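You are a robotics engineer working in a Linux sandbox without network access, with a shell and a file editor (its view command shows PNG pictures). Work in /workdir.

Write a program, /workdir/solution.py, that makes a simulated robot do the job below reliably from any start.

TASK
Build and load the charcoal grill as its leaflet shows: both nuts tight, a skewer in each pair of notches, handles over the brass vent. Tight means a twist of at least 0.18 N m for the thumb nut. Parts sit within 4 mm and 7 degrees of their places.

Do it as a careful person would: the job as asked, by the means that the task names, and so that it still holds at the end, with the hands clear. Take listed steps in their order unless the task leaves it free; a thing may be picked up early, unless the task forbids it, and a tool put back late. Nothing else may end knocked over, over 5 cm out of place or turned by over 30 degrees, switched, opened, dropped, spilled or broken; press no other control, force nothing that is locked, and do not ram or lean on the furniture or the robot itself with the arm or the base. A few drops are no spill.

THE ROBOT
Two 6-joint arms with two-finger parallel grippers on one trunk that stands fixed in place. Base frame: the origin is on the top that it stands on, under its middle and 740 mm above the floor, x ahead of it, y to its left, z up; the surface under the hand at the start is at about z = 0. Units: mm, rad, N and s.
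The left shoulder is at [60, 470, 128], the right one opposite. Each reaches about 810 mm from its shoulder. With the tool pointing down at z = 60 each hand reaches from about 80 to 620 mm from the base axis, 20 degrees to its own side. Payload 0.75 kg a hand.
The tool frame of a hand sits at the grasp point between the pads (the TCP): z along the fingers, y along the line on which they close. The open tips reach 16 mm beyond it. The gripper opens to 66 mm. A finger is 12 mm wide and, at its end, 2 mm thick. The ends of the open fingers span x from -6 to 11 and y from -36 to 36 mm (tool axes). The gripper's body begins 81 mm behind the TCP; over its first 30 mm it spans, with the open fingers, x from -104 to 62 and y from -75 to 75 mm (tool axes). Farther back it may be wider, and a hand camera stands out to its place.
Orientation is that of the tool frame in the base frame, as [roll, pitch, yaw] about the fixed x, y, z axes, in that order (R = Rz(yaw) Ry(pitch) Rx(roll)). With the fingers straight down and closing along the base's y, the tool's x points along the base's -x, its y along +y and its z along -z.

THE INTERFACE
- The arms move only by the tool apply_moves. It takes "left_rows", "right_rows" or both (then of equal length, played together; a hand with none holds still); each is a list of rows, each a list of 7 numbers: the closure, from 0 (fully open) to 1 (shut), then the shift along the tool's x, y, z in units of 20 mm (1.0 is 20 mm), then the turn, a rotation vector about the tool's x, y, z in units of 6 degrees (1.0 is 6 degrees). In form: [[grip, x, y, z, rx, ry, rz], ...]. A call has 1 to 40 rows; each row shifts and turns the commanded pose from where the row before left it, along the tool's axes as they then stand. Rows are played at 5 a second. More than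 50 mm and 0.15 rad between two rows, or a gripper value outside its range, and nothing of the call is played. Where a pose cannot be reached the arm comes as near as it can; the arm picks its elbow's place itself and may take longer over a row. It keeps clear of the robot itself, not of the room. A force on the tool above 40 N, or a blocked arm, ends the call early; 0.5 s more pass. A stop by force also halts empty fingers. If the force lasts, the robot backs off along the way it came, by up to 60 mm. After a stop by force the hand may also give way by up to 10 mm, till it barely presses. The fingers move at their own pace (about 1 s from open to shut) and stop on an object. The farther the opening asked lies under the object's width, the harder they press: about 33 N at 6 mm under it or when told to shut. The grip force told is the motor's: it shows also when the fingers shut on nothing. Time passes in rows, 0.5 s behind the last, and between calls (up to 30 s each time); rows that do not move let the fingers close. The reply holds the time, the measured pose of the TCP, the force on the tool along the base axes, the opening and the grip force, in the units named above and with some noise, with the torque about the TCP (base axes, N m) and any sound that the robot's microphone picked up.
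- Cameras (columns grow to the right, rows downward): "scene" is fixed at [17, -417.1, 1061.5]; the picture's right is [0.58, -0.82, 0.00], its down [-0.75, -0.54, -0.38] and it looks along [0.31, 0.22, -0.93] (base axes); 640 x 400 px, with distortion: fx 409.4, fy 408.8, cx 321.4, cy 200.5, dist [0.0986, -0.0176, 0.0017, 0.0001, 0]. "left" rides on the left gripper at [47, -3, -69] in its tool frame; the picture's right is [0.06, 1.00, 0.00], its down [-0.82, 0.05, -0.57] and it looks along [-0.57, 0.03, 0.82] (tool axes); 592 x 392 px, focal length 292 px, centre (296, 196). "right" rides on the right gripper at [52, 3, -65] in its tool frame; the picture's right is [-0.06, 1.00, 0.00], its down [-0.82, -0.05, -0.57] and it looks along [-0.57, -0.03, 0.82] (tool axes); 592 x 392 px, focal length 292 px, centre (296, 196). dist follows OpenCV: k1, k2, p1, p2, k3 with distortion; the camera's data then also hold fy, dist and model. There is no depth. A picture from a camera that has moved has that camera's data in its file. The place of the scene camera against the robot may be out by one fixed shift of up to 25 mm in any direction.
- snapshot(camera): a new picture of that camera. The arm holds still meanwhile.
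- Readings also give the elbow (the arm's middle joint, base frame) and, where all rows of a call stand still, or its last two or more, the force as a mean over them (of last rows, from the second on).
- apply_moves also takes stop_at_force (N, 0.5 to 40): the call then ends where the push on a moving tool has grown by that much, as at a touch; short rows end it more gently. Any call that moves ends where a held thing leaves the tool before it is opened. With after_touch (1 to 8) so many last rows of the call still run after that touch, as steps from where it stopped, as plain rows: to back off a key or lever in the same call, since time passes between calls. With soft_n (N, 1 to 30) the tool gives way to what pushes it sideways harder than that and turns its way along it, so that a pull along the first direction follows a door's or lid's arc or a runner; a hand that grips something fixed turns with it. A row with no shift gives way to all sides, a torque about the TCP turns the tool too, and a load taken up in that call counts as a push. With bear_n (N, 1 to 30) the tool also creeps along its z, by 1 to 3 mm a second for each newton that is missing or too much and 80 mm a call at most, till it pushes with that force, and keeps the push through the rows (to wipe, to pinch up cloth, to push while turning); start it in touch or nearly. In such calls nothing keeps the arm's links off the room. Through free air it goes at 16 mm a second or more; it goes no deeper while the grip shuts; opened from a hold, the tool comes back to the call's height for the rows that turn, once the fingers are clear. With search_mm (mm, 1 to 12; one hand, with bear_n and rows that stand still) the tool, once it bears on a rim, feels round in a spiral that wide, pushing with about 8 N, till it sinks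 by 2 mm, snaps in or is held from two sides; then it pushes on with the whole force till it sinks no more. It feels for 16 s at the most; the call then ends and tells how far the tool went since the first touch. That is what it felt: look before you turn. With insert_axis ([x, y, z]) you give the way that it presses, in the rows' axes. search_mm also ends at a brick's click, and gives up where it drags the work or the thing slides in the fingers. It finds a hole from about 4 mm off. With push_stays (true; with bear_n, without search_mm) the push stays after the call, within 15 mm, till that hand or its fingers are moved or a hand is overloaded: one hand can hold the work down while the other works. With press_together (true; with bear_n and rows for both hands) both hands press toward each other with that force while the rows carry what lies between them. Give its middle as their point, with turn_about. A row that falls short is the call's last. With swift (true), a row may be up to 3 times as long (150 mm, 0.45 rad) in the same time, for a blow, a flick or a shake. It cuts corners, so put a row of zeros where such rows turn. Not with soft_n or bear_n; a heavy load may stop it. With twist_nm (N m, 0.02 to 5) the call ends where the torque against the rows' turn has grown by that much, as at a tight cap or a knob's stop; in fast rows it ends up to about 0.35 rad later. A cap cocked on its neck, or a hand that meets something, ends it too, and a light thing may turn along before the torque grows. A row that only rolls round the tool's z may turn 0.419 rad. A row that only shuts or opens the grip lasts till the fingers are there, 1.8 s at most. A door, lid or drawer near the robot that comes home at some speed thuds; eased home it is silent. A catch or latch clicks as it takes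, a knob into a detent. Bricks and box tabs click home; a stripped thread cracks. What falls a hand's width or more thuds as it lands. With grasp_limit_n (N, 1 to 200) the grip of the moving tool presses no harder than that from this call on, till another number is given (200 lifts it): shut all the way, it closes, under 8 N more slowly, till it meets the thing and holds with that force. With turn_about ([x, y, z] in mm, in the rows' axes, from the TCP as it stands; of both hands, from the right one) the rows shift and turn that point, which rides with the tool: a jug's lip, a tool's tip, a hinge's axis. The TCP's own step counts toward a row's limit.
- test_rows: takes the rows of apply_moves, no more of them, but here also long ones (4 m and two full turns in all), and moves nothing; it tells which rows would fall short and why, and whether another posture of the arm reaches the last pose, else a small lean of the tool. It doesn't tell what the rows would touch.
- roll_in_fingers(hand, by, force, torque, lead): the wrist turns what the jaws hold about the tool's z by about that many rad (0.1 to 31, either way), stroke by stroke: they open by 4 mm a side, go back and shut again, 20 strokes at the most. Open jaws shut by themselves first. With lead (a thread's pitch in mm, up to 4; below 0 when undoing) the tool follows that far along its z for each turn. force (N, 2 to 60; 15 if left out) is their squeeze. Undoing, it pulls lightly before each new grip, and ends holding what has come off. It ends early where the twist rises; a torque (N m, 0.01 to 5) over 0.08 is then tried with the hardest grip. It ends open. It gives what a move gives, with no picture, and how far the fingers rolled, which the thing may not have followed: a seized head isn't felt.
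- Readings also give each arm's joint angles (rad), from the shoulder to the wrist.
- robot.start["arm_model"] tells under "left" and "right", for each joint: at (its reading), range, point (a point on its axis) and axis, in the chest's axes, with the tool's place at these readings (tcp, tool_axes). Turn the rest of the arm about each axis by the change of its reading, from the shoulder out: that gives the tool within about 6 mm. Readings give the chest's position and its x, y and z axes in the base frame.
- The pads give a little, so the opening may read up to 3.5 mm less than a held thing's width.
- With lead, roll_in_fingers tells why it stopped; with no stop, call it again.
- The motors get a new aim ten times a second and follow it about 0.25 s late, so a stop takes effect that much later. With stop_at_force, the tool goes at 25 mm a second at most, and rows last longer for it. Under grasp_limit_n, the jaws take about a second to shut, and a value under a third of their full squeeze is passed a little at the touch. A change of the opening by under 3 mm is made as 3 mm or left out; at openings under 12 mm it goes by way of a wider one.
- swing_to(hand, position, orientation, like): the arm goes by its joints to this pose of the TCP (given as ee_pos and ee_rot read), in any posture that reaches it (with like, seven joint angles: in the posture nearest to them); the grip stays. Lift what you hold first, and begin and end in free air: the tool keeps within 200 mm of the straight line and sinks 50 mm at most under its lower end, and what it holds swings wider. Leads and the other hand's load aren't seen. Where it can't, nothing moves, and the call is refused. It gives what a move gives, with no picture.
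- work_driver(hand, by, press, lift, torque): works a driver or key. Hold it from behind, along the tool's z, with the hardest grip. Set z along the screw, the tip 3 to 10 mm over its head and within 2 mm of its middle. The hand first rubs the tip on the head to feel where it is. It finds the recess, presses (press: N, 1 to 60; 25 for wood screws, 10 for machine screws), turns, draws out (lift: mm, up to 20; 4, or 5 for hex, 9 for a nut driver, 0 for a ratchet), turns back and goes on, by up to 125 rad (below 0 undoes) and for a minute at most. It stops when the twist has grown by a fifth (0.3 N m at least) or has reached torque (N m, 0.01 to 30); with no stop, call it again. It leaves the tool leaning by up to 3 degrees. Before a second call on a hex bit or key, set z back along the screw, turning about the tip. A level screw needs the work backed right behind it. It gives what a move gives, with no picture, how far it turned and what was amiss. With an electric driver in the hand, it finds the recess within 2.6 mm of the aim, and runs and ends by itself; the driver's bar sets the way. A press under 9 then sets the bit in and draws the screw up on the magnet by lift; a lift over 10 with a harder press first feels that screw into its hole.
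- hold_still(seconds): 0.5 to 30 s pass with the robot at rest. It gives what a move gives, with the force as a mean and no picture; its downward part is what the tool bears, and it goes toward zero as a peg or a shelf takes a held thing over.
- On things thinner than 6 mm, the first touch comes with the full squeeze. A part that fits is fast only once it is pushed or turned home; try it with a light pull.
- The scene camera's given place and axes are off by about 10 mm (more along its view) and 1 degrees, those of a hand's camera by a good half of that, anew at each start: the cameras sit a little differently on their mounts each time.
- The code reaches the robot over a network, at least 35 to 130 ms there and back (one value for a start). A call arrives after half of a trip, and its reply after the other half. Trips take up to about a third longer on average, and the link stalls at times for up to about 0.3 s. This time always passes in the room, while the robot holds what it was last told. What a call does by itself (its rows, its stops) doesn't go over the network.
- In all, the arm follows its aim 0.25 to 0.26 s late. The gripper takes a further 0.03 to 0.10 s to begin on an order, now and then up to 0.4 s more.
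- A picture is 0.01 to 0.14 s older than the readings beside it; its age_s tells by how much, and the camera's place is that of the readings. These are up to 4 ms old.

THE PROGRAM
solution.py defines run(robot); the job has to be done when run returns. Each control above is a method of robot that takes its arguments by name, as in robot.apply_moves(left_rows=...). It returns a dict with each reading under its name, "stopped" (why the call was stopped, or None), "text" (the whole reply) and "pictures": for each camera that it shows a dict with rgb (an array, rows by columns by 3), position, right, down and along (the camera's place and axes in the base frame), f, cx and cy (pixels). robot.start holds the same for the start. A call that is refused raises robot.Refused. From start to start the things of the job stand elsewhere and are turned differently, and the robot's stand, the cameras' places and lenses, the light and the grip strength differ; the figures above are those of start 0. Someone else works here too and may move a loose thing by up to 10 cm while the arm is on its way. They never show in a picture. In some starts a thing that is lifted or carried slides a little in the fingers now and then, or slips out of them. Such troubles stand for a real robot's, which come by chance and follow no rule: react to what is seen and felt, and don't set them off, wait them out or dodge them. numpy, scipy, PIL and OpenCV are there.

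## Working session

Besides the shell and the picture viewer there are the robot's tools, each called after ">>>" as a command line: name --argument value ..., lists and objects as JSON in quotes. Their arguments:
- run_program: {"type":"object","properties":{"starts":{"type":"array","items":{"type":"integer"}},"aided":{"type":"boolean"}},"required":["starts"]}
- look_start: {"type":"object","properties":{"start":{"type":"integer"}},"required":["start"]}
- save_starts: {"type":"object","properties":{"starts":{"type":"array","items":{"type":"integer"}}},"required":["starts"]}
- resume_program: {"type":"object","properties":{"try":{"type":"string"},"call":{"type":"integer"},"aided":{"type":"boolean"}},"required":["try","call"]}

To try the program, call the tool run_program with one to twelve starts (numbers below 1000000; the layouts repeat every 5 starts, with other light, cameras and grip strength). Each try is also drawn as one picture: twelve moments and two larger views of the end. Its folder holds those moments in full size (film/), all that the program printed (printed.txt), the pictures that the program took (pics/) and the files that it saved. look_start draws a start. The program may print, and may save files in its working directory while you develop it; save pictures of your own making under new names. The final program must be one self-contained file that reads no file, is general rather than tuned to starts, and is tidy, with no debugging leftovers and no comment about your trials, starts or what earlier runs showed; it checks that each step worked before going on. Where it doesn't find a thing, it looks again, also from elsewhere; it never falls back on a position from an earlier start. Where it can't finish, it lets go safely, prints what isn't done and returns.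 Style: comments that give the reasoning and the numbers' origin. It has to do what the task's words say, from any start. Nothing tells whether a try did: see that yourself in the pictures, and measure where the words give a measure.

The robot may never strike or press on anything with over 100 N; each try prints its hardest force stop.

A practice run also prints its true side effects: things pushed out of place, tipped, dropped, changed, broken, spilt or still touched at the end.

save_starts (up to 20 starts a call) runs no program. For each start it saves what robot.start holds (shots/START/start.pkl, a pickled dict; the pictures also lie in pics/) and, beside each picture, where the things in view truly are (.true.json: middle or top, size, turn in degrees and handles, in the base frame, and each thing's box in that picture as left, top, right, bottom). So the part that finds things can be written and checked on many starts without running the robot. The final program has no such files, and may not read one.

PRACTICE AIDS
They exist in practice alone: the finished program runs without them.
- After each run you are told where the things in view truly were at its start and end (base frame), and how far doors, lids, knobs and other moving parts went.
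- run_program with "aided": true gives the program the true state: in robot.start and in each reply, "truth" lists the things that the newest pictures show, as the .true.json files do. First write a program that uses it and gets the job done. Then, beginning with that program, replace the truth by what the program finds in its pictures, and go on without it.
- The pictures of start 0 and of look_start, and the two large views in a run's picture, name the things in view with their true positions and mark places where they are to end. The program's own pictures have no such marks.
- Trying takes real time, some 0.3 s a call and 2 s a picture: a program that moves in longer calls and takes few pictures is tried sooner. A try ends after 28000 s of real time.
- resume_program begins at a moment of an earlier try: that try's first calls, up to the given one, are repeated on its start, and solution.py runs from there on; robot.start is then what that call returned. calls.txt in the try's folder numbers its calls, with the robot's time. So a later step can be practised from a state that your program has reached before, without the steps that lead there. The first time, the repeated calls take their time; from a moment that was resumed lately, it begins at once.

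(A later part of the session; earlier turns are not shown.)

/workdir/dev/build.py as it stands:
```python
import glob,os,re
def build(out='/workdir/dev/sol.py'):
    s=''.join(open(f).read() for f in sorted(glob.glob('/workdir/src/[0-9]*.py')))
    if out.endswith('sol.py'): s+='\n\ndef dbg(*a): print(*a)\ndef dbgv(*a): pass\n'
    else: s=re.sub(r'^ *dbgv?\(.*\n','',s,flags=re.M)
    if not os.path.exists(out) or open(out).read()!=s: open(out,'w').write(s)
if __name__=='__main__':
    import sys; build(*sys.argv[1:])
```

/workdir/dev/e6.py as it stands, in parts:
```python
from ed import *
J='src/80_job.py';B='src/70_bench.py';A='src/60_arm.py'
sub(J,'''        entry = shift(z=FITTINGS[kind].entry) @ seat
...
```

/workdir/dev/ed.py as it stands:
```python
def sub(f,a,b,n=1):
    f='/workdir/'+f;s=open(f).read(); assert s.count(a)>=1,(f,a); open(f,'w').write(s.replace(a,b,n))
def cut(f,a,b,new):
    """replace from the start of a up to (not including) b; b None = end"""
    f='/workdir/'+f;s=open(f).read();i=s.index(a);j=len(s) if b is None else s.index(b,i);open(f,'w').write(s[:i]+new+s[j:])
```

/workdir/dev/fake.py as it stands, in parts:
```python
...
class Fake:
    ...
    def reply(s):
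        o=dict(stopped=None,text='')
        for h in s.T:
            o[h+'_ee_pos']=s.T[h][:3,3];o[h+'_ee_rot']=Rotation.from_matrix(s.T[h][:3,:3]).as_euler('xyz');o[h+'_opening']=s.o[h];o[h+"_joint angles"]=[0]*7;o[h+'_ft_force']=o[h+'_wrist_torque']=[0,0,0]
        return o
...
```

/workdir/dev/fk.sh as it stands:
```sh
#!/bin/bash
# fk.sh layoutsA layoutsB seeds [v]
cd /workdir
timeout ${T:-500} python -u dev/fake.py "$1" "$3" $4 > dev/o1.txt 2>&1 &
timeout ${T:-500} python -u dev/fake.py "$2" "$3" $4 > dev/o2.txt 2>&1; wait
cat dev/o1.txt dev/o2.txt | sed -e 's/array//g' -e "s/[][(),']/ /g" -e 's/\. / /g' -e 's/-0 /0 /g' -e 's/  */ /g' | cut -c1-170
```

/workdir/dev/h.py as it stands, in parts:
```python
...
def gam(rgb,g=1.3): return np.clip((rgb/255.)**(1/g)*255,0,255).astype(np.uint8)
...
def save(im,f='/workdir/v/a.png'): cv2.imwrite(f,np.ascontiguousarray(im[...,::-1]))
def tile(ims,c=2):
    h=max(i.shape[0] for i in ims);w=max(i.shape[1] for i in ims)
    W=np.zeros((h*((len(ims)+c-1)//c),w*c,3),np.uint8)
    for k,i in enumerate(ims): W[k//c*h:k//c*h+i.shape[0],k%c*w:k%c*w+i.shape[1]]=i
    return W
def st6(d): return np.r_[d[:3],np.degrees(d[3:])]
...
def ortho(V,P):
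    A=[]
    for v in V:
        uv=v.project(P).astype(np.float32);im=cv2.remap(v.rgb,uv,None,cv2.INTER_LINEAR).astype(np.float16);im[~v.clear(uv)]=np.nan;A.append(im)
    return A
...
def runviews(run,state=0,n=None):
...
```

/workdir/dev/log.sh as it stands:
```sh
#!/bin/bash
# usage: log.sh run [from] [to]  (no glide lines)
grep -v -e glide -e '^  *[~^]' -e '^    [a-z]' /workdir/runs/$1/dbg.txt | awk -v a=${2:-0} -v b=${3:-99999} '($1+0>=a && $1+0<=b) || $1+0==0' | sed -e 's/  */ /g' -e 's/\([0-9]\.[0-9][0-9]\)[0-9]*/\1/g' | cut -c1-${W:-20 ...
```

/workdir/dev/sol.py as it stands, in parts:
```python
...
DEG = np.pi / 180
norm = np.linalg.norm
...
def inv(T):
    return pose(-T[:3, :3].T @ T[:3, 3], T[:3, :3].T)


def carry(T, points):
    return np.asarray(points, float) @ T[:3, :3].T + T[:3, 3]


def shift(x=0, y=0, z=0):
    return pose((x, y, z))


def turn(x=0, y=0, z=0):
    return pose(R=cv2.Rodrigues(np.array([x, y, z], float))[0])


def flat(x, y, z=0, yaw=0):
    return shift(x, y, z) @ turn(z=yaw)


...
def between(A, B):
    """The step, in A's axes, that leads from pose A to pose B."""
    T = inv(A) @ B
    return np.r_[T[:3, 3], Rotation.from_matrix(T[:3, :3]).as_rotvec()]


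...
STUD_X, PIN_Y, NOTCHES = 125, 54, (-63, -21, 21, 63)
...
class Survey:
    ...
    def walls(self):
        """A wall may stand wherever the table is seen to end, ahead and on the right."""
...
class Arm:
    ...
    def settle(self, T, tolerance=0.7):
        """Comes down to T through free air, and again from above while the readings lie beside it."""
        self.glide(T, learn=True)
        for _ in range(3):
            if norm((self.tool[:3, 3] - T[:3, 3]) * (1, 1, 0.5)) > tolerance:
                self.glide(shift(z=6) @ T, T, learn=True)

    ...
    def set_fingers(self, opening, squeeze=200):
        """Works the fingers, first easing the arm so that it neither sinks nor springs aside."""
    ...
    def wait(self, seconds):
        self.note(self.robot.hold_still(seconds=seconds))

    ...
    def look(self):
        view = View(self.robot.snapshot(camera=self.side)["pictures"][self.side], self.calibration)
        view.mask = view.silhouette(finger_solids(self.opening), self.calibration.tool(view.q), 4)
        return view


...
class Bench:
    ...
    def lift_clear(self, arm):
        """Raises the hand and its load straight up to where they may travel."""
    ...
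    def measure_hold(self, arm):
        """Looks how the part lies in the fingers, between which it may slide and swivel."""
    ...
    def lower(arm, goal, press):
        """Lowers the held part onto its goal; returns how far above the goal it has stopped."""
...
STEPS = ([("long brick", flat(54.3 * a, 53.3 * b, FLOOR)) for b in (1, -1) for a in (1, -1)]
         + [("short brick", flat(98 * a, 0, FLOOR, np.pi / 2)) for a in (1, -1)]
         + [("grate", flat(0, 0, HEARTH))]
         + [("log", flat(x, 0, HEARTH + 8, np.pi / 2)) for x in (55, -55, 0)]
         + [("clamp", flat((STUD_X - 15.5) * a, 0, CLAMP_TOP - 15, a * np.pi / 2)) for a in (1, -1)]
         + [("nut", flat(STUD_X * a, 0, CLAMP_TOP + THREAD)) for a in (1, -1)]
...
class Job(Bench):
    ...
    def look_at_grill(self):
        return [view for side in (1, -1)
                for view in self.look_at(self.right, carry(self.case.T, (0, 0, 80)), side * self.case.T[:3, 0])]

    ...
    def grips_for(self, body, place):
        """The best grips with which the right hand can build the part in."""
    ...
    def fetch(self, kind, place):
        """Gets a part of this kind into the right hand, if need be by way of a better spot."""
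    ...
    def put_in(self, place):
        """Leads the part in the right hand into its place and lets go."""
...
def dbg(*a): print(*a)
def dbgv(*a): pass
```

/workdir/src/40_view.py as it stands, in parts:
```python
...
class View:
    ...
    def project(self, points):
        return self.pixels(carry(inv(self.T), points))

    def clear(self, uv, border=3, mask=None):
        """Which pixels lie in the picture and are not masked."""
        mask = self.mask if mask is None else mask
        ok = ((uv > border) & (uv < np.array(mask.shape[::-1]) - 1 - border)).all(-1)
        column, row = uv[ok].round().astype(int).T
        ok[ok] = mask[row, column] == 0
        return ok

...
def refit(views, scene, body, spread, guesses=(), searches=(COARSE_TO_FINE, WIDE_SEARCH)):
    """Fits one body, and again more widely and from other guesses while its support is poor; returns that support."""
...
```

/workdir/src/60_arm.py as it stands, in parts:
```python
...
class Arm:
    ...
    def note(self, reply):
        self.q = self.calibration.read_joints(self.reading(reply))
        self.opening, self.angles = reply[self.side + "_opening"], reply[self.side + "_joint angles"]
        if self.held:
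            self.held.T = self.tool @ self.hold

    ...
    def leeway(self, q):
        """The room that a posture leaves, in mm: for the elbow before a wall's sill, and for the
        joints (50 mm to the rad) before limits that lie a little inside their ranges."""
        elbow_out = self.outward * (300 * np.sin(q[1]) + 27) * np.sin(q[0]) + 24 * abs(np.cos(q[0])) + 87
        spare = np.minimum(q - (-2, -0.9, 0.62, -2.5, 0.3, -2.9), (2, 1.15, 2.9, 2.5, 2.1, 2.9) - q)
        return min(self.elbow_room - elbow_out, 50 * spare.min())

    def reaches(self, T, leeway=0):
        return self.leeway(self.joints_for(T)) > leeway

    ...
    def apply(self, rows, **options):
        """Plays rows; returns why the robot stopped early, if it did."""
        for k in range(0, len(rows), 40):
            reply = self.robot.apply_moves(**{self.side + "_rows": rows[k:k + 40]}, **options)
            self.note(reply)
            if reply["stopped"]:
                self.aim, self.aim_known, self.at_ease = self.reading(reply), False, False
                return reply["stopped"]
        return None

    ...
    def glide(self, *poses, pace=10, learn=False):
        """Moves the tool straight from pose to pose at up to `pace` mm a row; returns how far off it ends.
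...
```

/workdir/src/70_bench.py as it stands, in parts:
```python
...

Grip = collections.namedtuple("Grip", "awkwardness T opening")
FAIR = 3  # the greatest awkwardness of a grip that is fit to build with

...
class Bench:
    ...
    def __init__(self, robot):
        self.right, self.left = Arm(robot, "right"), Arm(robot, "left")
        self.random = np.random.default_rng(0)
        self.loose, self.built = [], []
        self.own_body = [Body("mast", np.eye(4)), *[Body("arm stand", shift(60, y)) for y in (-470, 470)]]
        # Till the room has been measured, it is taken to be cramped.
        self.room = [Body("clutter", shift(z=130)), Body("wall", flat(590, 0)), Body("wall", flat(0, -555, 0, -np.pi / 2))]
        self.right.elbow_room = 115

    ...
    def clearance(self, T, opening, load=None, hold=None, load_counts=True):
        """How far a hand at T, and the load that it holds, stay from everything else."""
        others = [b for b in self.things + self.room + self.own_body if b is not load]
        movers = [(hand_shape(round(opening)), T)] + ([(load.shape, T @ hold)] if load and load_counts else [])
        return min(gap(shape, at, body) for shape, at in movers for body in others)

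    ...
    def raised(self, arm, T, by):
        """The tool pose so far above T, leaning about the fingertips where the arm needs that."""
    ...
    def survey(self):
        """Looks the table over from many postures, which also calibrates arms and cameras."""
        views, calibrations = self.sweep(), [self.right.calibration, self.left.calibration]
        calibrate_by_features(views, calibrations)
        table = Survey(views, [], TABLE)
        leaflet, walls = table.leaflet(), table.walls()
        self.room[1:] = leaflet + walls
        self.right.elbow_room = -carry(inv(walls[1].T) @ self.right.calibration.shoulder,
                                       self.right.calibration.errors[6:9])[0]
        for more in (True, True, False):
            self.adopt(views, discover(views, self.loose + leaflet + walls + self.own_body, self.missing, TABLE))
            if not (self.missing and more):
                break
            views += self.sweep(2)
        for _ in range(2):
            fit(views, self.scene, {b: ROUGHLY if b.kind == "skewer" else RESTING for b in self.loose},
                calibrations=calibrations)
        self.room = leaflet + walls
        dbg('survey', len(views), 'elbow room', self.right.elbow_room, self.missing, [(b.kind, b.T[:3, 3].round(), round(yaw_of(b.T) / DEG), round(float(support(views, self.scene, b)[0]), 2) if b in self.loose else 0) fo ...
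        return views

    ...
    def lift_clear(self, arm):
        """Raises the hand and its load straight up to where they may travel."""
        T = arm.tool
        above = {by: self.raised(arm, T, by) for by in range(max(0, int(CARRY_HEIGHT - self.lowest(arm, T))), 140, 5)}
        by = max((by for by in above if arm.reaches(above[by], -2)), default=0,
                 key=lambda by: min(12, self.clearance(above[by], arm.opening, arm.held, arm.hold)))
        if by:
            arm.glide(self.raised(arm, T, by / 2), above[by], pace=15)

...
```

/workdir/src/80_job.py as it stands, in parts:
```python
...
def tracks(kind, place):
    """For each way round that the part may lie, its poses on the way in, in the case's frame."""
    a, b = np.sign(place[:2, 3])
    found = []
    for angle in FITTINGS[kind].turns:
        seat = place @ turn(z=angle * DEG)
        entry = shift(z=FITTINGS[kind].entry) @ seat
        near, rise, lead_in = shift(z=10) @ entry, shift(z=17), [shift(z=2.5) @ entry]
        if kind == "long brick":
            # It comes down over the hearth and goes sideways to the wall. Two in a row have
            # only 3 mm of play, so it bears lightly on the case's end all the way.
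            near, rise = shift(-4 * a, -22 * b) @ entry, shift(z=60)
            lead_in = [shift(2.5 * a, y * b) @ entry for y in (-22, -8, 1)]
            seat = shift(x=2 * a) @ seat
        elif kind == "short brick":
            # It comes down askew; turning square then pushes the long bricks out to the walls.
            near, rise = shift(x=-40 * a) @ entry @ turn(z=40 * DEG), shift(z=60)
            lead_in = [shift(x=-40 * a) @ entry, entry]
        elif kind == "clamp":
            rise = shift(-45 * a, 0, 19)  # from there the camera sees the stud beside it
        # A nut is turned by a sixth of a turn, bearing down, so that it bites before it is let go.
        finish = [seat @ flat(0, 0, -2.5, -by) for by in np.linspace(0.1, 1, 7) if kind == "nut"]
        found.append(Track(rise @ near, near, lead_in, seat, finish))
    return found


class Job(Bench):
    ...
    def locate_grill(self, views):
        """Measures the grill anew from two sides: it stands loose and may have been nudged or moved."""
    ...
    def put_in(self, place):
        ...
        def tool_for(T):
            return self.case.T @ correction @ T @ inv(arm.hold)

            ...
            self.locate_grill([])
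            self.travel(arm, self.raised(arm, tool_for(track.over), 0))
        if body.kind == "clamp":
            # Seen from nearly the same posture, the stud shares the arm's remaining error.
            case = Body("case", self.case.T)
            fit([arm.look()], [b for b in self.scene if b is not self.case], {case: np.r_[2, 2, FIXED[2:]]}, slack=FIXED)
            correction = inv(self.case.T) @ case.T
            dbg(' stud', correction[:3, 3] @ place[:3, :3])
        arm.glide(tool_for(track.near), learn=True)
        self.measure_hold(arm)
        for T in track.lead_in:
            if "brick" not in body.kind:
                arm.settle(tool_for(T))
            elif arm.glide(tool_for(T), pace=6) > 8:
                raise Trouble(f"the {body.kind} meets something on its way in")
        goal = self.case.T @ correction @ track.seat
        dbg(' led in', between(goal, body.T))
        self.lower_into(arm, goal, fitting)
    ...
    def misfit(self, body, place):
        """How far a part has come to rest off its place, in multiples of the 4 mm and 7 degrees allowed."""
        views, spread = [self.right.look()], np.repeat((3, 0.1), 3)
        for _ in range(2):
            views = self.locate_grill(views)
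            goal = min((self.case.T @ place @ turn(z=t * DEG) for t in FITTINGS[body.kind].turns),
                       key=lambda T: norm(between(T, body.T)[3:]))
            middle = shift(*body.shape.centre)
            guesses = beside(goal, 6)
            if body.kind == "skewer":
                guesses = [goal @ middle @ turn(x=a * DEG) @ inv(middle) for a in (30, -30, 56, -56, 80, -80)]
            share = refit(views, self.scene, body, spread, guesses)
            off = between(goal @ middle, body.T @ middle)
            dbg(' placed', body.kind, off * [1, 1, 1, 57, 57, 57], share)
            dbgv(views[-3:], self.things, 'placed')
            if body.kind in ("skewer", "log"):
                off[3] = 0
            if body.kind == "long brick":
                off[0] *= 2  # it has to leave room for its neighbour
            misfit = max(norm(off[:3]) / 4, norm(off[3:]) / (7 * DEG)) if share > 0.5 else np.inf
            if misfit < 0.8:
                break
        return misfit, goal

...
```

```bash
cd /workdir/dev; cat > t1.py <<'E'
from h import *
best=[]
for r in ['045_start32','045_start29','043_start31']:
    job,V=runviews(r,0,lambda i:i<400);L=job.room[0]
    s=3.2;u=np.arange(210,-210,-1/s);w=np.arange(297,0,-1/s)
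    P=carry(L.T@turn(y=30*DEG),np.stack(np.broadcast_arrays(0.,u[None],w[:,None]),-1))
    C=P[::40,::40][12:,17:].reshape(-1,3)
    for v in V:
        ok=v.clear(v.project(C))&(carry(inv(v.T),C)[:,2]>20);d=norm(C.mean(0)-v.T[:3,3])
        if ok.mean()>.6: best.append((ok.mean()/d,np.nan_to_num(ortho([v],P)[0].astype(np.float32))));best=sorted(best,key=lambda b:-b[0])[:2]
    del V
save(tile([gam(b[1])[400:] for b in best],1))
E
python t1.py
```

```text
(no output)
```

View /workdir/v/a.png

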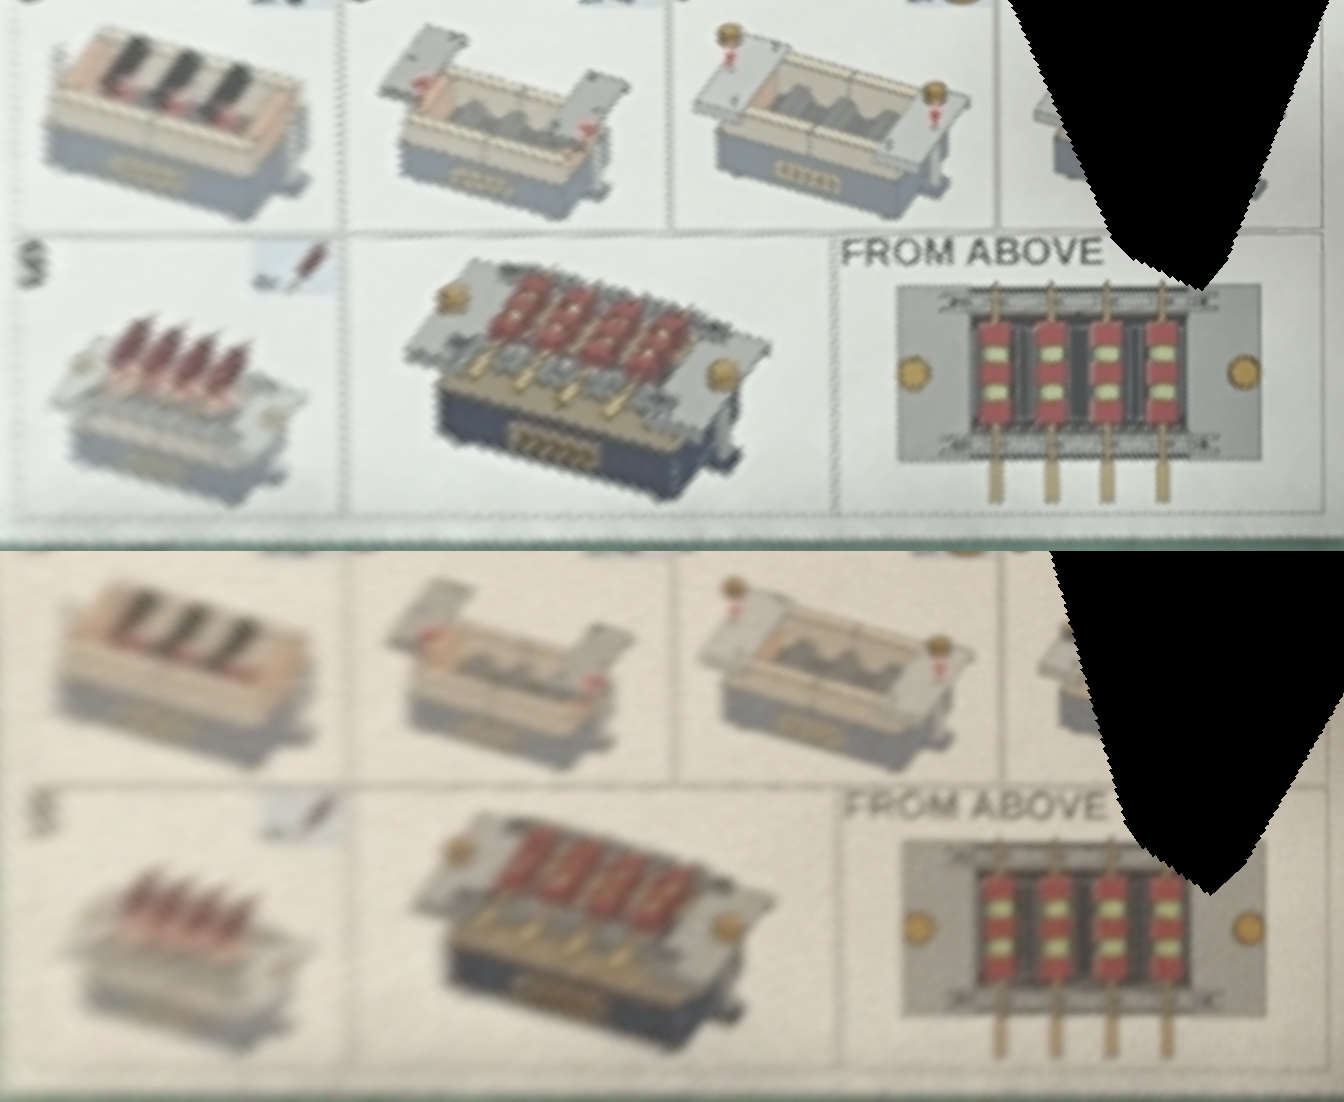

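```bash
cd /workdir/dev && cat > e.py <<'E'
from ed import *
sub('src/80_job.py','seat = shift(x=2 * a) @ seat','seat = shift(x=1.5 * a) @ seat')
sub('src/70_bench.py','''        self.right.elbow_room = -carry(inv(walls[1].T) @ self.right.calibration.shoulder,
                                       self.right.calibration.errors[6:9])[0]
''','''        # The sill is judged only from the table's edge: keep 12 mm more from it, as far as the job allows.
        room = -carry(inv(walls[1].T) @ self.right.calibration.shoulder, self.right.calibration.errors[6:9])[0]
        self.right.elbow_room = np.clip(ELBOW_ROOM, room - 12, room)
''')
sub('src/70_bench.py','self.right.elbow_room = 115','self.right.elbow_room = ELBOW_ROOM - 4')
sub('src/70_bench.py','''
Grip = collections''','''ELBOW_ROOM = 112  # from shoulder to wall, what the right arm needs to reach all of the kit

Grip = collections''')
sub('src/60_arm.py','''            self.note(reply)
            if reply["stopped"]:''','''            self.note(reply)
            if "arm leant on" in reply["text"] and self.leeway(self.q) > -6:
                self.elbow_room -= 8
            if reply["stopped"]:''')
sub('src/70_bench.py','''        by = max((by for by in above if arm.reaches(above[by], -2)), default=0,
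                 key=lambda by: min(12, self.clearance(above[by], arm.opening, arm.held, arm.hold)))
        if by:
''','''        by = max((by for by in above if arm.reaches(above[by], -2)), default=0,
                 key=lambda by: min(12, self.clearance(above[by], arm.opening, arm.held, arm.hold)))
        if by or not arm.reaches(T, -4):
''')
sub('src/70_bench.py','arm.glide(self.raised(arm, T, by / 2), above[by], pace=15)','arm.glide(self.raised(arm, T, by / 2), self.raised(arm, T, by), pace=15)')
sub('src/80_job.py','''                self.locate_grill(views)
                return True
''','''                # The nut drags its clamp round by a few degrees, and with it the pins for the rests.
                clamp = min((b for b in self.built if b.kind == "clamp"), key=lambda b: norm((b.T - nut.T)[:3, 3]))
                before = clamp.T
                refit(self.locate_grill(views), self.scene, clamp, RESTING / 10)
                dbg(' clamp', between(before, clamp.T) * [1, 1, 1, 57, 57, 57])
                return True
''')
sub('src/80_job.py','''        arm.glide(tool_for(track.near), learn=True)
''','''        if body.kind == "rest":
            pins = [carry(inv(self.case.T @ place) @ b.T, (x, 15.5, 15))
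                    for b in self.built if b.kind == "clamp" for x in (-PIN_Y, PIN_Y)]
            a, b = sorted((pin for pin in pins if abs(pin[1]) < PIN_Y), key=lambda pin: pin[0])
            correction = place @ flat((a + b)[0] / 4, (a + b)[1] / 2, 0, (b - a)[1] / (b - a)[0]) @ inv(place)
            dbg(' pins', a, b)
        arm.glide(tool_for(track.near), learn=True)
''')
E
python e.py; cd ..; python dev/show.py 045_start32 0889_placed0 0889_placed1 0980_placed0 0972_hold;  sed -i 's/^    job.right.elbow_room=float.*/    job.right.elbow_room=float(os.environ.get("ROOM",np.clip(ELBOW_ROOM,job.right.elbow_room-15,job.right.elbow_room)))/' dev/fake.py; dev/fk.sh "[20,21,22]" "[23,24]" "[0]" v | grep -e skewer -e Trouble
```

```text
20 0 16 skewer cpu 1.2 s 44 right 22 25 0 -80 0 5 
20 0 17 skewer cpu 2.7 s 49 right 22 0 9 -80 0 5 
20 0 18 skewer cpu 3.1 s 51 right 22 0 0 -80 0 5 
20 0 19 skewer cpu 1.4 s 49 right 22 7 -9 -80 0 5 
21 0 16 skewer cpu 1.2 s 47 right 22 0 -3 -80 0 5 
21 0 17 skewer cpu 1.1 s 41 right 22 0 3 -80 0 5 
21 0 18 skewer cpu 1.4 s 49 right 22 0 0 -80 0 5 
21 0 19 skewer cpu 1.6 s 45 right 22 0 -12 -80 0 5 
22 0 16 skewer cpu 1.1 s 43 right 22 15 0 -80 0 5 
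22 0 17 skewer cpu 1.1 s 43 right 22 15 0 -80 0 5 
22 0 18 skewer cpu 1.6 s 42 right 22 7 0 -80 0 5 
22 0 19 skewer cpu 1.0 s 43 right 22 7 0 -80 0 5 
23 0 16 skewer cpu 1.1 s 40 right 22 0 3 -80 0 5 
23 0 17 skewer cpu 1.0 s 36 right 22 7 0 -80 0 5 
23 0 18 skewer cpu 1.1 s 42 right 22 7 0 -80 0 5 
23 0 19 skewer cpu 1.6 s 43 right 22 7 0 -80 0 5 
24 0 16 skewer cpu 1.1 s 40 right 22 15 -3 -80 0 5 
24 0 17 skewer cpu 4.3 s 52 right 22 0 9 -80 0 5 
24 0 18 skewer cpu 2.0 s 44 right 22 0 0 -80 0 5 
24 0 19 skewer cpu 6.4 s 43 right 22 0 -15 -80 0 5 
```

View /workdir/v/a.png

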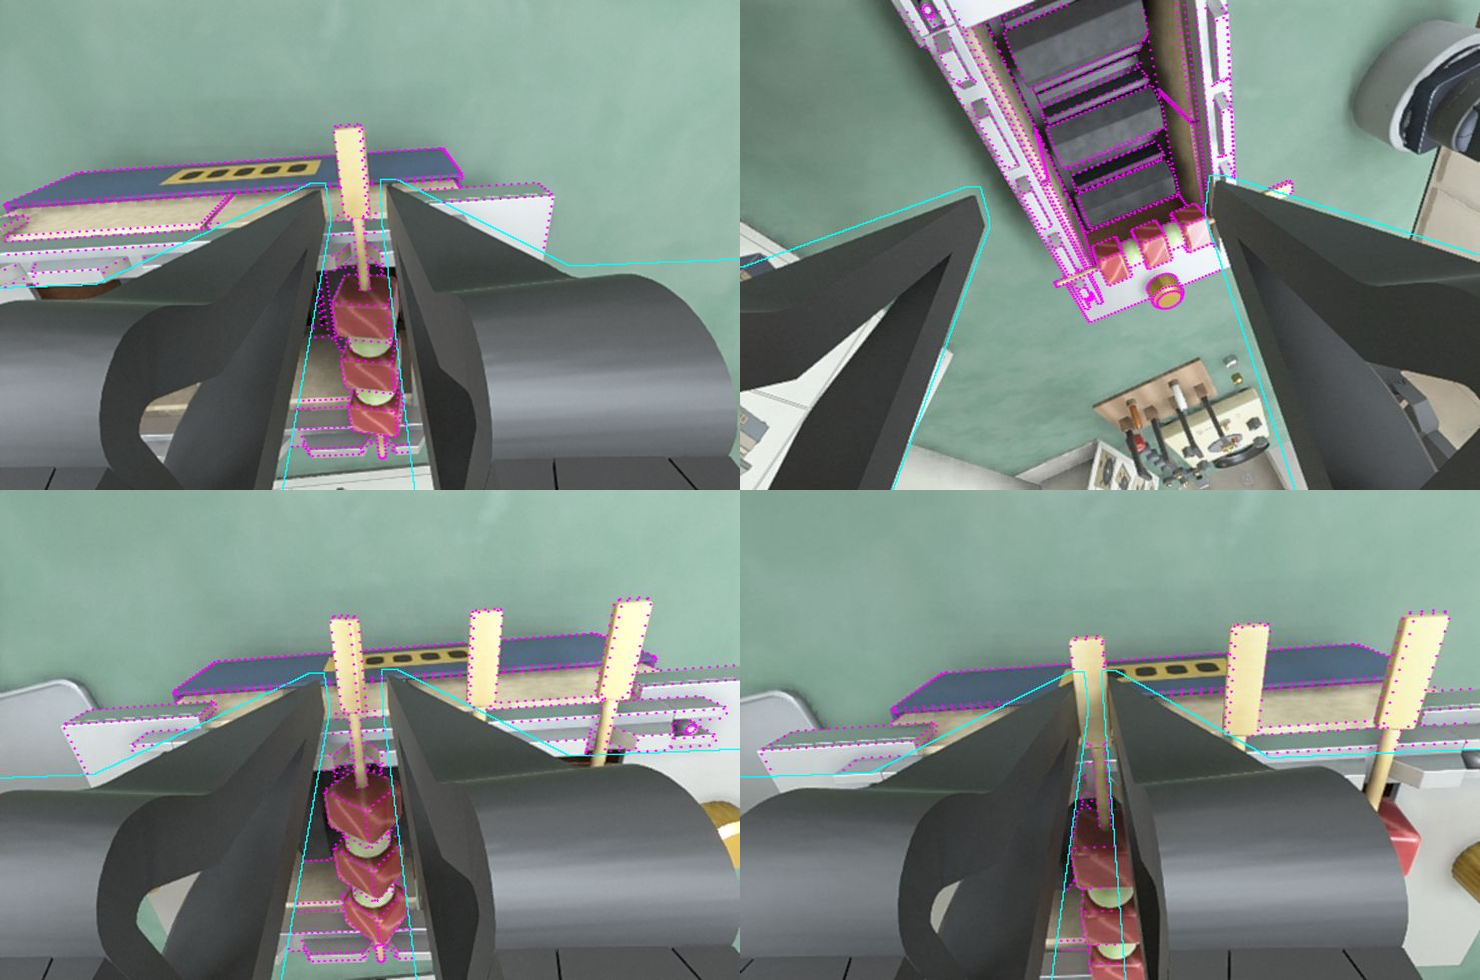

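```bash
cd /workdir && echo "045_start32 16" > dev/resume.txt && cat > dev/patch.py <<'E'
from h import *
class Stop(Exception): pass
def main(job,robot):
    arm=job.right;arm.elbow_room=123;kind,place=STEPS[17]
    job.fetch(kind,place)
    def stop(*a): raise Stop
    job.lower_into=stop
    try: job.put_in(place)
    except Stop: pass
    body=arm.held;goal=job.case.T@place;ax=shift(z=10.5);hold0=arm.hold
    def tr():
        robot.snapshot(camera='right');t=[t for t in robot.truth if 'tuna' in t['name'] and t['centre'][2]>80]
        return (t[0]['tilt'],*carry(inv(goal),t[0]['centre'])[1:].round(1)) if t else None
    for s,d,press,roll in [(s,d,p,3.5) for p in (0.5,2) for d in (2.5,3.5,4.5) for s in (1,-1)]+[(s,3.5,1.2,r) for r in (3.5,6,3.5) for s in (1,-1)]:
        g=goal@ax@turn(x=-s*roll*DEG)@inv(ax)
        arm.settle(shift(z=6)@g@inv(arm.hold));job.lower(arm,g,press)
        a=tr()
        arm.glide(shift(z=-press)@goal@shift(y=s*d)@inv(goal)@g@inv(arm.hold),pace=1.5)
        e=between(goal@ax@shift(x=-54),body.T@ax@shift(x=-54))
        b=tr()
        arm.set_fingers(18,10);arm.held=None
        c=tr();arm.wait(15)
        arm.glide(shift(z=20)@arm.tool);v=arm.look();f=tr()
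        body.T=goal
        sh=refit([v],job.scene,body,np.array([3,3,1,.3,.01,.05]),[goal@ax@turn(x=a*DEG)@inv(ax) for a in (11,-11,33,-33,56,-56)])
        off=st6(between(goal@ax,body.T@ax))
        sol.dbg('RESULT',s,d,press,roll,'down',a,'pushed',e[1:3],b,'open',c,'later',f,'seen',off[[1,3,5]],round(sh,2))
        sol.dbgv(v,job.things,'roll')
        body.T=goal@flat(off[0],off[1],0,off[5]*DEG)
        arm.settle(body.T@inv(hold0));arm.set_fingers(0,10);arm.held,arm.hold=body,hold0
        arm.glide(shift(z=22)@arm.tool);job.measure_hold(arm)
E
```

```text
(no output)
```

>>> resume_program --try "045_start32" --call 861 --aided true

```text
start 32: the program ran to its end; ended at 2076 s after 132 calls; force stops 0; side effects: grill skewer0 is still touched; picture: runs/046_start32/film.png
truly, at the start (base frame, mm): grill case middle [270.0, -140.0, 53.0], turned -98.0 degrees; long firebrick middle [256.0, 42.0, 39.0], turned 2.0 degrees; long firebrick middle [233.0, 103.0, 39.0], turned -13.0 degrees; long firebrick middle [447.0, 46.0, 39.0], turned 1.0 degrees; long firebrick middle [407.0, 100.0, 39.0], turned -6.0 degrees; short firebrick middle [231.0, 153.0, 39.0], turned -11.0 degrees; short firebrick middle [346.0, 173.0, 39.0], turned -23.0 degrees; fire grate middle [459.0, -471.0, 9.0], turned -86.0 degrees; charcoal log middle [497.0, -20.0, 13.0], turned 13.0 degrees; charcoal log middle [484.0, -153.0, 13.0], turned 9.0 degrees; charcoal log middle [489.0, -242.0, 13.0], turned -12.0 degrees; brick clamp middle [194.0, 246.0, 14.0], turned -117.0 degrees; brick clamp middle [589.0, 129.0, 14.0], turned -58.0 degrees; skewer rest middle [382.0, -159.0, 10.0], turned -97.0 degrees; skewer rest middle [437.0, -166.0, 10.0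], turned -90.0 degrees; tuna skewer middle [276.0, -363.0, 15.0], turned -89.0 degrees
truly, at the end (base frame, mm): grill case middle [270.0, -140.0, 53.0], turned -98.0 degrees; long firebrick middle [315.0, -200.0, 55.0], turned 82.0 degrees; long firebrick middle [330.0, -93.0, 55.0], turned -98.0 degrees; long firebrick middle [210.0, -186.0, 55.0], turned 82.0 degrees; long firebrick middle [225.0, -79.0, 55.0], turned -97.0 degrees; short firebrick middle [257.0, -236.0, 55.0], turned 173.0 degrees; short firebrick middle [283.0, -43.0, 55.0], turned 172.0 degrees; fire grate middle [269.0, -139.0, 49.0], turned -98.0 degrees; charcoal log middle [271.0, -139.0, 60.0], turned 81.0 degrees; brick clamp middle [255.0, -248.0, 95.0], turned -98.0 degrees; brick clamp middle [285.0, -31.0, 95.0], turned 82.0 degrees; skewer rest middle [324.0, -147.0, 107.0], turned -98.0 degrees; skewer rest middle [216.0, -135.0, 107.0], turned -98.0 degrees; tuna skewer middle [250.0, -115.0, 129.0], turned 178.0 degrees; tuna skewer middle [276.0, -408.0, 15.0], turned -89.0 degrees; tuna skewer middle [277.0, -453.0, 15.0], turned -89.0 degrees
```

```bash
cd /workdir; dev/log.sh 046_start32 | grep -E "RESULT|Error|File|hold|!!"
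```

```text
871 hold skewer [-0.3 -0.2 -1.3 -2.7 0.9 0.3] 0.79 7.9
874 hold skewer [-0.4 -0.1 0.4 -0.8 1. -0. ] 0.82 7.9
876 hold skewer [-0.7 0.2 0.2 2.3 1.6 -0.2] 0.76 7.9
890 RESULT 1 2.5 0.5 3.5 down (5, 2.5, 13.7) pushed [2.8 1. ] (6, 4.6, 14.7) open (56, 0.7, 9.7) later (55, 0.7, 9.7) seen [-0.6 55.7 0.7] 0.78
894 hold skewer [ 1.3 0.3 -0.1 -3.7 -1.8 1.9] 0.51 3.1
906 RESULT -1 2.5 0.5 3.5 down (99, 1.3, 10.7) pushed [-3.2 -0.7] (99, -0.9, 10.7) open (100, 0.1, 9.7) later (100, 0.1, 9.7) seen [ -0.9 -77.6 -0.2] 0.84
910 hold skewer [ 3.1 0.1 -2.7 -3.2 -3.1 2.3] 0.62 3.2
921 RESULT 1 3.5 0.5 3.5 down (91, 2.4, 12.7) pushed [ 3.3 -0.5] (91, 5.2, 13.7) open (101, 2.2, 9.7) later (101, 2.2, 9.7) seen [ 1.1 -79.8 -1.1] 0.79
926 hold skewer [ 0.2 0.1 -0.5 -1.6 0.2 -0.9] 0.47 2.8
937 RESULT -1 3.5 0.5 3.5 down (97, 0.5, 9.7) pushed [-4. 0.1] (97, -2.6, 9.7) open (95, -2.6, 9.7) later (95, -2.6, 9.7) seen [-1.1 3.3 -0.6] 0.44
942 hold skewer [ 1.6 0.2 -0.7 -3.4 -2.9 0. ] 0.6 3.0
954 RESULT 1 4.5 0.5 3.5 down (92, 0.5, 12.7) pushed [ 3.9 -1.2] (92, 3.5, 12.7) open (89, 1.5, 9.7) later (148, 0.4, 9.7) seen [ -1.3 -27.3 -0.6] 0.71
958 hold skewer [ 0.4 0.1 -0.9 -4.5 -0.3 -0.2] 0.58 2.8
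969 RESULT -1 4.5 0.5 3.5 down (100, 0.4, 9.7) pushed [-3.9 -1. ] (100, -2.6, 9.7) open (101, -2.6, 9.7) later (101, -2.6, 9.7) seen [ -2.8 -77.7 2. ] 0.78
975 hold skewer [ 7.5 0.4 -1. -5.2 -0.1 0.7] 0.69 2.8
989 RESULT 1 2.5 2 3.5 down (91, 0.9, 24.7) pushed [ 2. -2.7] (92, 1.9, 24.7) open (90, 2.5, 16.7) later (90, 2.5, 16.7) seen [-0.5 82.2 -0.7] 0.77
 File "/workdir/dev/devrun.py", line 63, in run
 File "/workdir/dev/patch.py", line 31, in main
 File "/workdir/dev/sol.py", line 872, in play
```

```bash
cd /workdir && cat > dev/patch.py <<'E'
from h import *
class Stop(Exception): pass
def main(job,robot):
  arm=job.right;arm.elbow_room=123
  views=job.locate_grill(job.look_at_grill());rests=[b for b in job.built if b.kind=='rest']
  for b in rests:
      T=b.T;sh=refit(views,job.scene,b,np.array([3,3,1,.01,.01,.05]));sol.dbg('RESULT rest',st6(between(T,b.T)),sh)
  variants=itertools.cycle([(s,d,p) for p in (1,2,0) for d in (3,4.5) for s in (1,-1)])
  def stop(*a): raise Stop
  job.lower_into=stop
  for kind,place in STEPS[16:]:
    pts=[carry(inv(job.case.T@place)@b.T,(x,0,12)) for b in rests for x in NOTCHES]
    a,b=sorted((p for p in pts if abs(p[1])<20),key=lambda p:p[0])
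    place=place@flat(0,(a+b)[1]/2,0,(b-a)[1]/(b-a)[0]);sol.dbg('RESULT notches',a,b)
    job.fetch(kind,place)
    try: job.put_in(place)
    except Stop: pass
    body=arm.held;goal=job.case.T@place;ax=shift(z=10.5);hold0=arm.hold
    grip=[g.T for g in job.grips_for(body,place) if abs(g.T[2,1])<.01][0]
    rolled=lambda r:ax@turn(x=r*DEG)@inv(ax)
    def tr():
        for cam in ('right','scene'):
          robot.snapshot(camera=cam);t=[t for t in robot.truth if 'tuna' in t['name'] and t['centre'][2]>80 and abs(carry(inv(goal),t['centre'])[1])<15]
          if t: return (t[0]['tilt'],*carry(inv(goal),t[0]['centre'])[1:].round(1))
    def near(): return between(goal@ax@shift(x=-54),body.T@ax@shift(x=-54))[1:3]
    def release():
        arm.set_fingers(18,10);arm.held=None
        arm.wait(3);arm.glide(shift(z=20)@arm.tool);v=arm.look();f=tr()
        body.T=goal
        sh=refit([v],job.scene,body,np.array([3,3,1,.3,.01,.05]),[goal@rolled(a) for a in (11,-11,33,-33,56,-56)])
        off=st6(between(goal@ax,body.T@ax));body.T=goal@flat(off[0],off[1],0,off[5]*DEG)
        return f,off[[1,2,3,5]],round(sh,2)
    def regrip(r):
        body.T=body.T@rolled(r);arm.settle(body.T@grip);arm.set_fingers(0,10);arm.held,arm.hold=body,inv(arm.tool)@body.T
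    for k in range(5):
        s,d,p=next(variants);g=goal@rolled(-s*10)
        arm.settle(shift(z=6)@g@inv(arm.hold));arm.settle(shift(z=1)@g@inv(arm.hold))
        a=(tr(),near());r=release()
        sol.dbg('RESULT place',-s*10,a,r)
        if abs(r[1][2])>22: break
        regrip(-s*3.5);a=tr()
        arm.glide(shift(z=-p)@shift(*s*d*goal[:3,1])@arm.tool,pace=1.5)
        b=(tr(),near());r=release()
        sol.dbg('RESULT    wedge',s,d,p,a,b,r)
        if abs(r[1][2])>22 or k==4: break
        regrip(0);arm.glide(shift(z=22)@arm.tool);job.measure_hold(arm)
    job.loose.remove(body);job.built.append(body);job.lift_clear(arm)
E
```

```text
(no output)
```

>>> resume_program --try "045_start32" --call 861 --aided true

```text
start 32: the program ran to its end; ended at 2555 s after 464 calls; force stops 0; side effects: grill skewer2 broken; grill skewer3 is still touched; picture: runs/047_start32/film.png
truly, at the start (base frame, mm): grill case middle [270.0, -140.0, 53.0], turned -98.0 degrees; long firebrick middle [256.0, 42.0, 39.0], turned 2.0 degrees; long firebrick middle [233.0, 103.0, 39.0], turned -13.0 degrees; long firebrick middle [447.0, 46.0, 39.0], turned 1.0 degrees; long firebrick middle [407.0, 100.0, 39.0], turned -6.0 degrees; short firebrick middle [231.0, 153.0, 39.0], turned -11.0 degrees; short firebrick middle [346.0, 173.0, 39.0], turned -23.0 degrees; fire grate middle [459.0, -471.0, 9.0], turned -86.0 degrees; charcoal log middle [497.0, -20.0, 13.0], turned 13.0 degrees; charcoal log middle [484.0, -153.0, 13.0], turned 9.0 degrees; charcoal log middle [489.0, -242.0, 13.0], turned -12.0 degrees; brick clamp middle [194.0, 246.0, 14.0], turned -117.0 degrees; brick clamp middle [589.0, 129.0, 14.0], turned -58.0 degrees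; skewer rest middle [382.0, -159.0, 10.0], turned -97.0 degrees; skewer rest middle [437.0, -166.0, 10.0], turned -90.0 degrees; tuna skewer middle [276.0, -363.0, 15.0], turned -89.0 degrees
truly, at the end (base frame, mm): grill case middle [270.0, -140.0, 53.0], turned -98.0 degrees; long firebrick middle [315.0, -200.0, 55.0], turned 82.0 degrees; long firebrick middle [330.0, -93.0, 55.0], turned -98.0 degrees; long firebrick middle [210.0, -185.0, 55.0], turned 82.0 degrees; long firebrick middle [225.0, -79.0, 55.0], turned -97.0 degrees; short firebrick middle [257.0, -236.0, 55.0], turned 173.0 degrees; short firebrick middle [283.0, -43.0, 55.0], turned 172.0 degrees; fire grate middle [269.0, -139.0, 49.0], turned -98.0 degrees; charcoal log middle [271.0, -139.0, 60.0], turned 81.0 degrees; charcoal log middle [279.0, -85.0, 60.0], turned -98.0 degrees; charcoal log middle [262.0, -193.0, 60.0], turned -97.0 degrees; brick clamp middle [255.0, -248.0, 95.0], turned -98.0 degrees; brick clamp middle [285.0, -31.0, 95.0], turned 82.0 degrees; skewer rest middle [324.0, -144.0, 107.0], turned -98.0 degrees; skewer rest middle [217.0, -130.0, 107.0], turned -98.0 degrees; tuna skewer middle [263.0, -72.0, 110.0], turned -97.0 degrees
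```

```bash
cd /workdir; dev/log.sh 047_start32 | grep -E "RESULT|Error|File|Trouble|!!" | sed 's/RESULT//'
```

```text
869  rest [ 1. -0.8 -0.4 -0.2 0. -0.2] 0.82
869  rest [-0.6 0.8 -0.8 0. 0.1 -0. ] 0.88
869  notches [-54.8 -0.5 8.2] [54.9 1. 8.6]
893  place -10 ((9, 1.0, 11.7), array([-0.3, 1.2])) ((11, 1.0, 9.7), array([-0.1, -0.7, -4.3, 0.4]), 0.77)
904  wedge 1 3 1 (2, 1.0, 9.7) ((2, 3.0, 9.7), array([ 2.1, -0.1])) ((11, 2.0, 9.7), array([ 1. , -1. , 2. , -0.2]), 0.77)
917  place 10 ((14, 0.9, 10.7), array([-0.1, 0.2])) ((11, 0.9, 9.7), array([ 0.5, -0.9, 9.9, 0.3]), 0.8)
930  wedge -1 3 1 (0, 1.9, 9.7) ((1, -0.1, 9.7), array([-1.6, 0.1])) ((11, 0.9, 9.7), array([-0. , -0.5, -8.4, 1.1]), 0.85)
945  place -10 ((8, 0.9, 11.7), array([0.3, 1.4])) ((11, 0.9, 9.7), array([ 0.1, -0.7, -9.6, -0.1]), 0.86)
956  wedge 1 4.5 1 (2, 1.9, 9.7) ((2, 3.8, 9.7), array([ 2.9, -0.1])) ((11, 3.8, 9.7), array([ 1.9, -1. , 3.5, -0.4]), 0.79)
971  place 10 ((15, 1.0, 11.7), array([0. , 1.2])) ((11, 1.0, 9.7), array([ 0.1, -0.7, 10.4, -0.3]), 0.91)
981  wedge -1 4.5 1 (1, 1.0, 9.7) ((1, -1.1, 10.7), array([-2.7, 0.8])) ((55, 0.9, 9.7), array([ 0.8, -1.3, -56.3, 0.8]), 0.81)
981  notches [-54.8 -0.5 8.2] [54.8 1. 8.6]
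1010  place -10 ((8, 1.6, 11.7), array([-0.3, 0.5])) ((11, 1.6, 9.7), array([ 0.2, -0. , -5.1, 0.1]), 0.73)
1021  wedge 1 3 2 (2, 2.6, 9.7) ((2, 4.6, 9.7), array([ 3. , -0.2])) ((11, 3.6, 9.7), array([ 1.9, -0.9, 2.1, -0.4]), 0.77)
1035  place 10 ((16, 0.5, 10.7), array([-0. , 0.6])) ((11, 1.5, 9.7), array([ 0.6, -0.7, 7.3, 0.1]), 0.8)
1048  wedge -1 3 2 (3, 1.5, 9.7) ((3, 0.5, 9.7), array([-1.2, -0.3])) ((11, 0.5, 9.7), array([ 0. , -0.9, -6.9, 0.9]), 0.89)
1066  place -10 ((8, 1.5, 11.7), array([0.1, 1.2])) ((11, 1.5, 9.7), array([ 0.3, -0.5, -5.4, -0.1]), 0.85)
1077  wedge 1 4.5 2 (3, 1.5, 9.7) ((3, 4.6, 9.7), array([ 4.3, -0.2])) ((11, 3.6, 9.7), array([ 2.5, -1. , 3.1, -0.6]), 0.77)
1094  place 10 ((11, 1.6, 10.7), array([0.3, 0.5])) ((10, 1.6, 9.7), array([ 0.9, -1. , 9.7, 0.1]), 0.79)
1107  wedge -1 4.5 2 (3, 2.6, 9.7) ((3, 0.5, 9.7), array([-1.5, 0.1])) ((11, 0.5, 9.7), array([ 0. , -0.6, -2.5, 0.7]), 0.77)
1123  place -10 ((9, 1.6, 10.7), array([0.3, 0.9])) ((11, 1.6, 9.7), array([ 0.6, -0.6, -5.8, -0.2]), 0.87)
1133  wedge 1 3 0 (2, 2.6, 9.7) ((2, 3.6, 9.7), array([2.9, 0.1])) ((11, 3.6, 9.7), array([ 2.2, -1.1, 4.3, -0. ]), 0.79)
1133  notches [-54.8 -0.5 8.3] [54.7 1. 8.6]
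1163  place 10 ((12, 1.2, 11.7), array([0.5, 1.8])) (None, array([ 0.8, -0.2, 6.8, 0.1]), 0.79)
1174  wedge -1 3 0 (3, 2.2, 9.7) ((3, 0.3, 9.7), array([-0.6, 0. ])) (None, array([ 0.1, -0.9, 0.3, 0.7]), 0.85)
1191  place -10 ((6, 0.2, 12.7), array([-0.2, 0.9])) ((79, 3.2, 9.7), array([ 2.1, -0.9, 9. , 0.4]), 0.58)
1203  wedge 1 4.5 0 (94, 3.2, 9.7) ((94, 5.2, 9.7), array([ 4.5, -0.4])) (None, array([ 1. , -0.4, -1.6, -1. ]), 0.66)
1222  place 10 ((19, 0.2, 13.7), array([-0.2, 0.8])) (None, array([ 2.1, -2.1, -1.5, -0.7]), 0.73)
1234  wedge -1 4.5 0 (7, 4.3, 9.7) ((6, 1.3, 9.7), array([-0.6, 0. ])) (None, array([ 0.7, -1.3, -0.2, 0.2]), 0.78)
1248  place -10 ((7, 1.8, 15.7), array([0.4, 1.2])) (None, array([ 0.7, -1.4, -11.3, 0.1]), 0.85)
1259  wedge 1 3 1 (4, 2.9, 9.7) ((4, 3.9, 9.7), array([ 3.1, -0.1])) (None, array([ 2.8, -0.8, 4.3, -0.4]), 0.65)
1277  place 10 (None, array([-0.3, 0.5])) (None, array([ 2.1, -0.6, 22.9, -0.6]), 0.63)
1277  notches [-54.9 -0.5 8.3] [54.5 1. 8.6]
1308  place -10 (None, array([-0.2, 0.7])) (None, array([ 0.8, -0.4, -5.2, 0.2]), 0.75)
1321  wedge 1 4.5 1 (2, 2.8, 9.7) (None, array([ 5.1, -0.3])) (None, array([ 3.1, -1.5, 10.2, -0.7]), 0.74)
 File "/workdir/dev/devrun.py", line 63, in run
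 File "/workdir/dev/patch.py", line 37, in main
 File "/workdir/dev/sol.py", line 931, in settle
sol.Trouble: the right arm can't reach there
```

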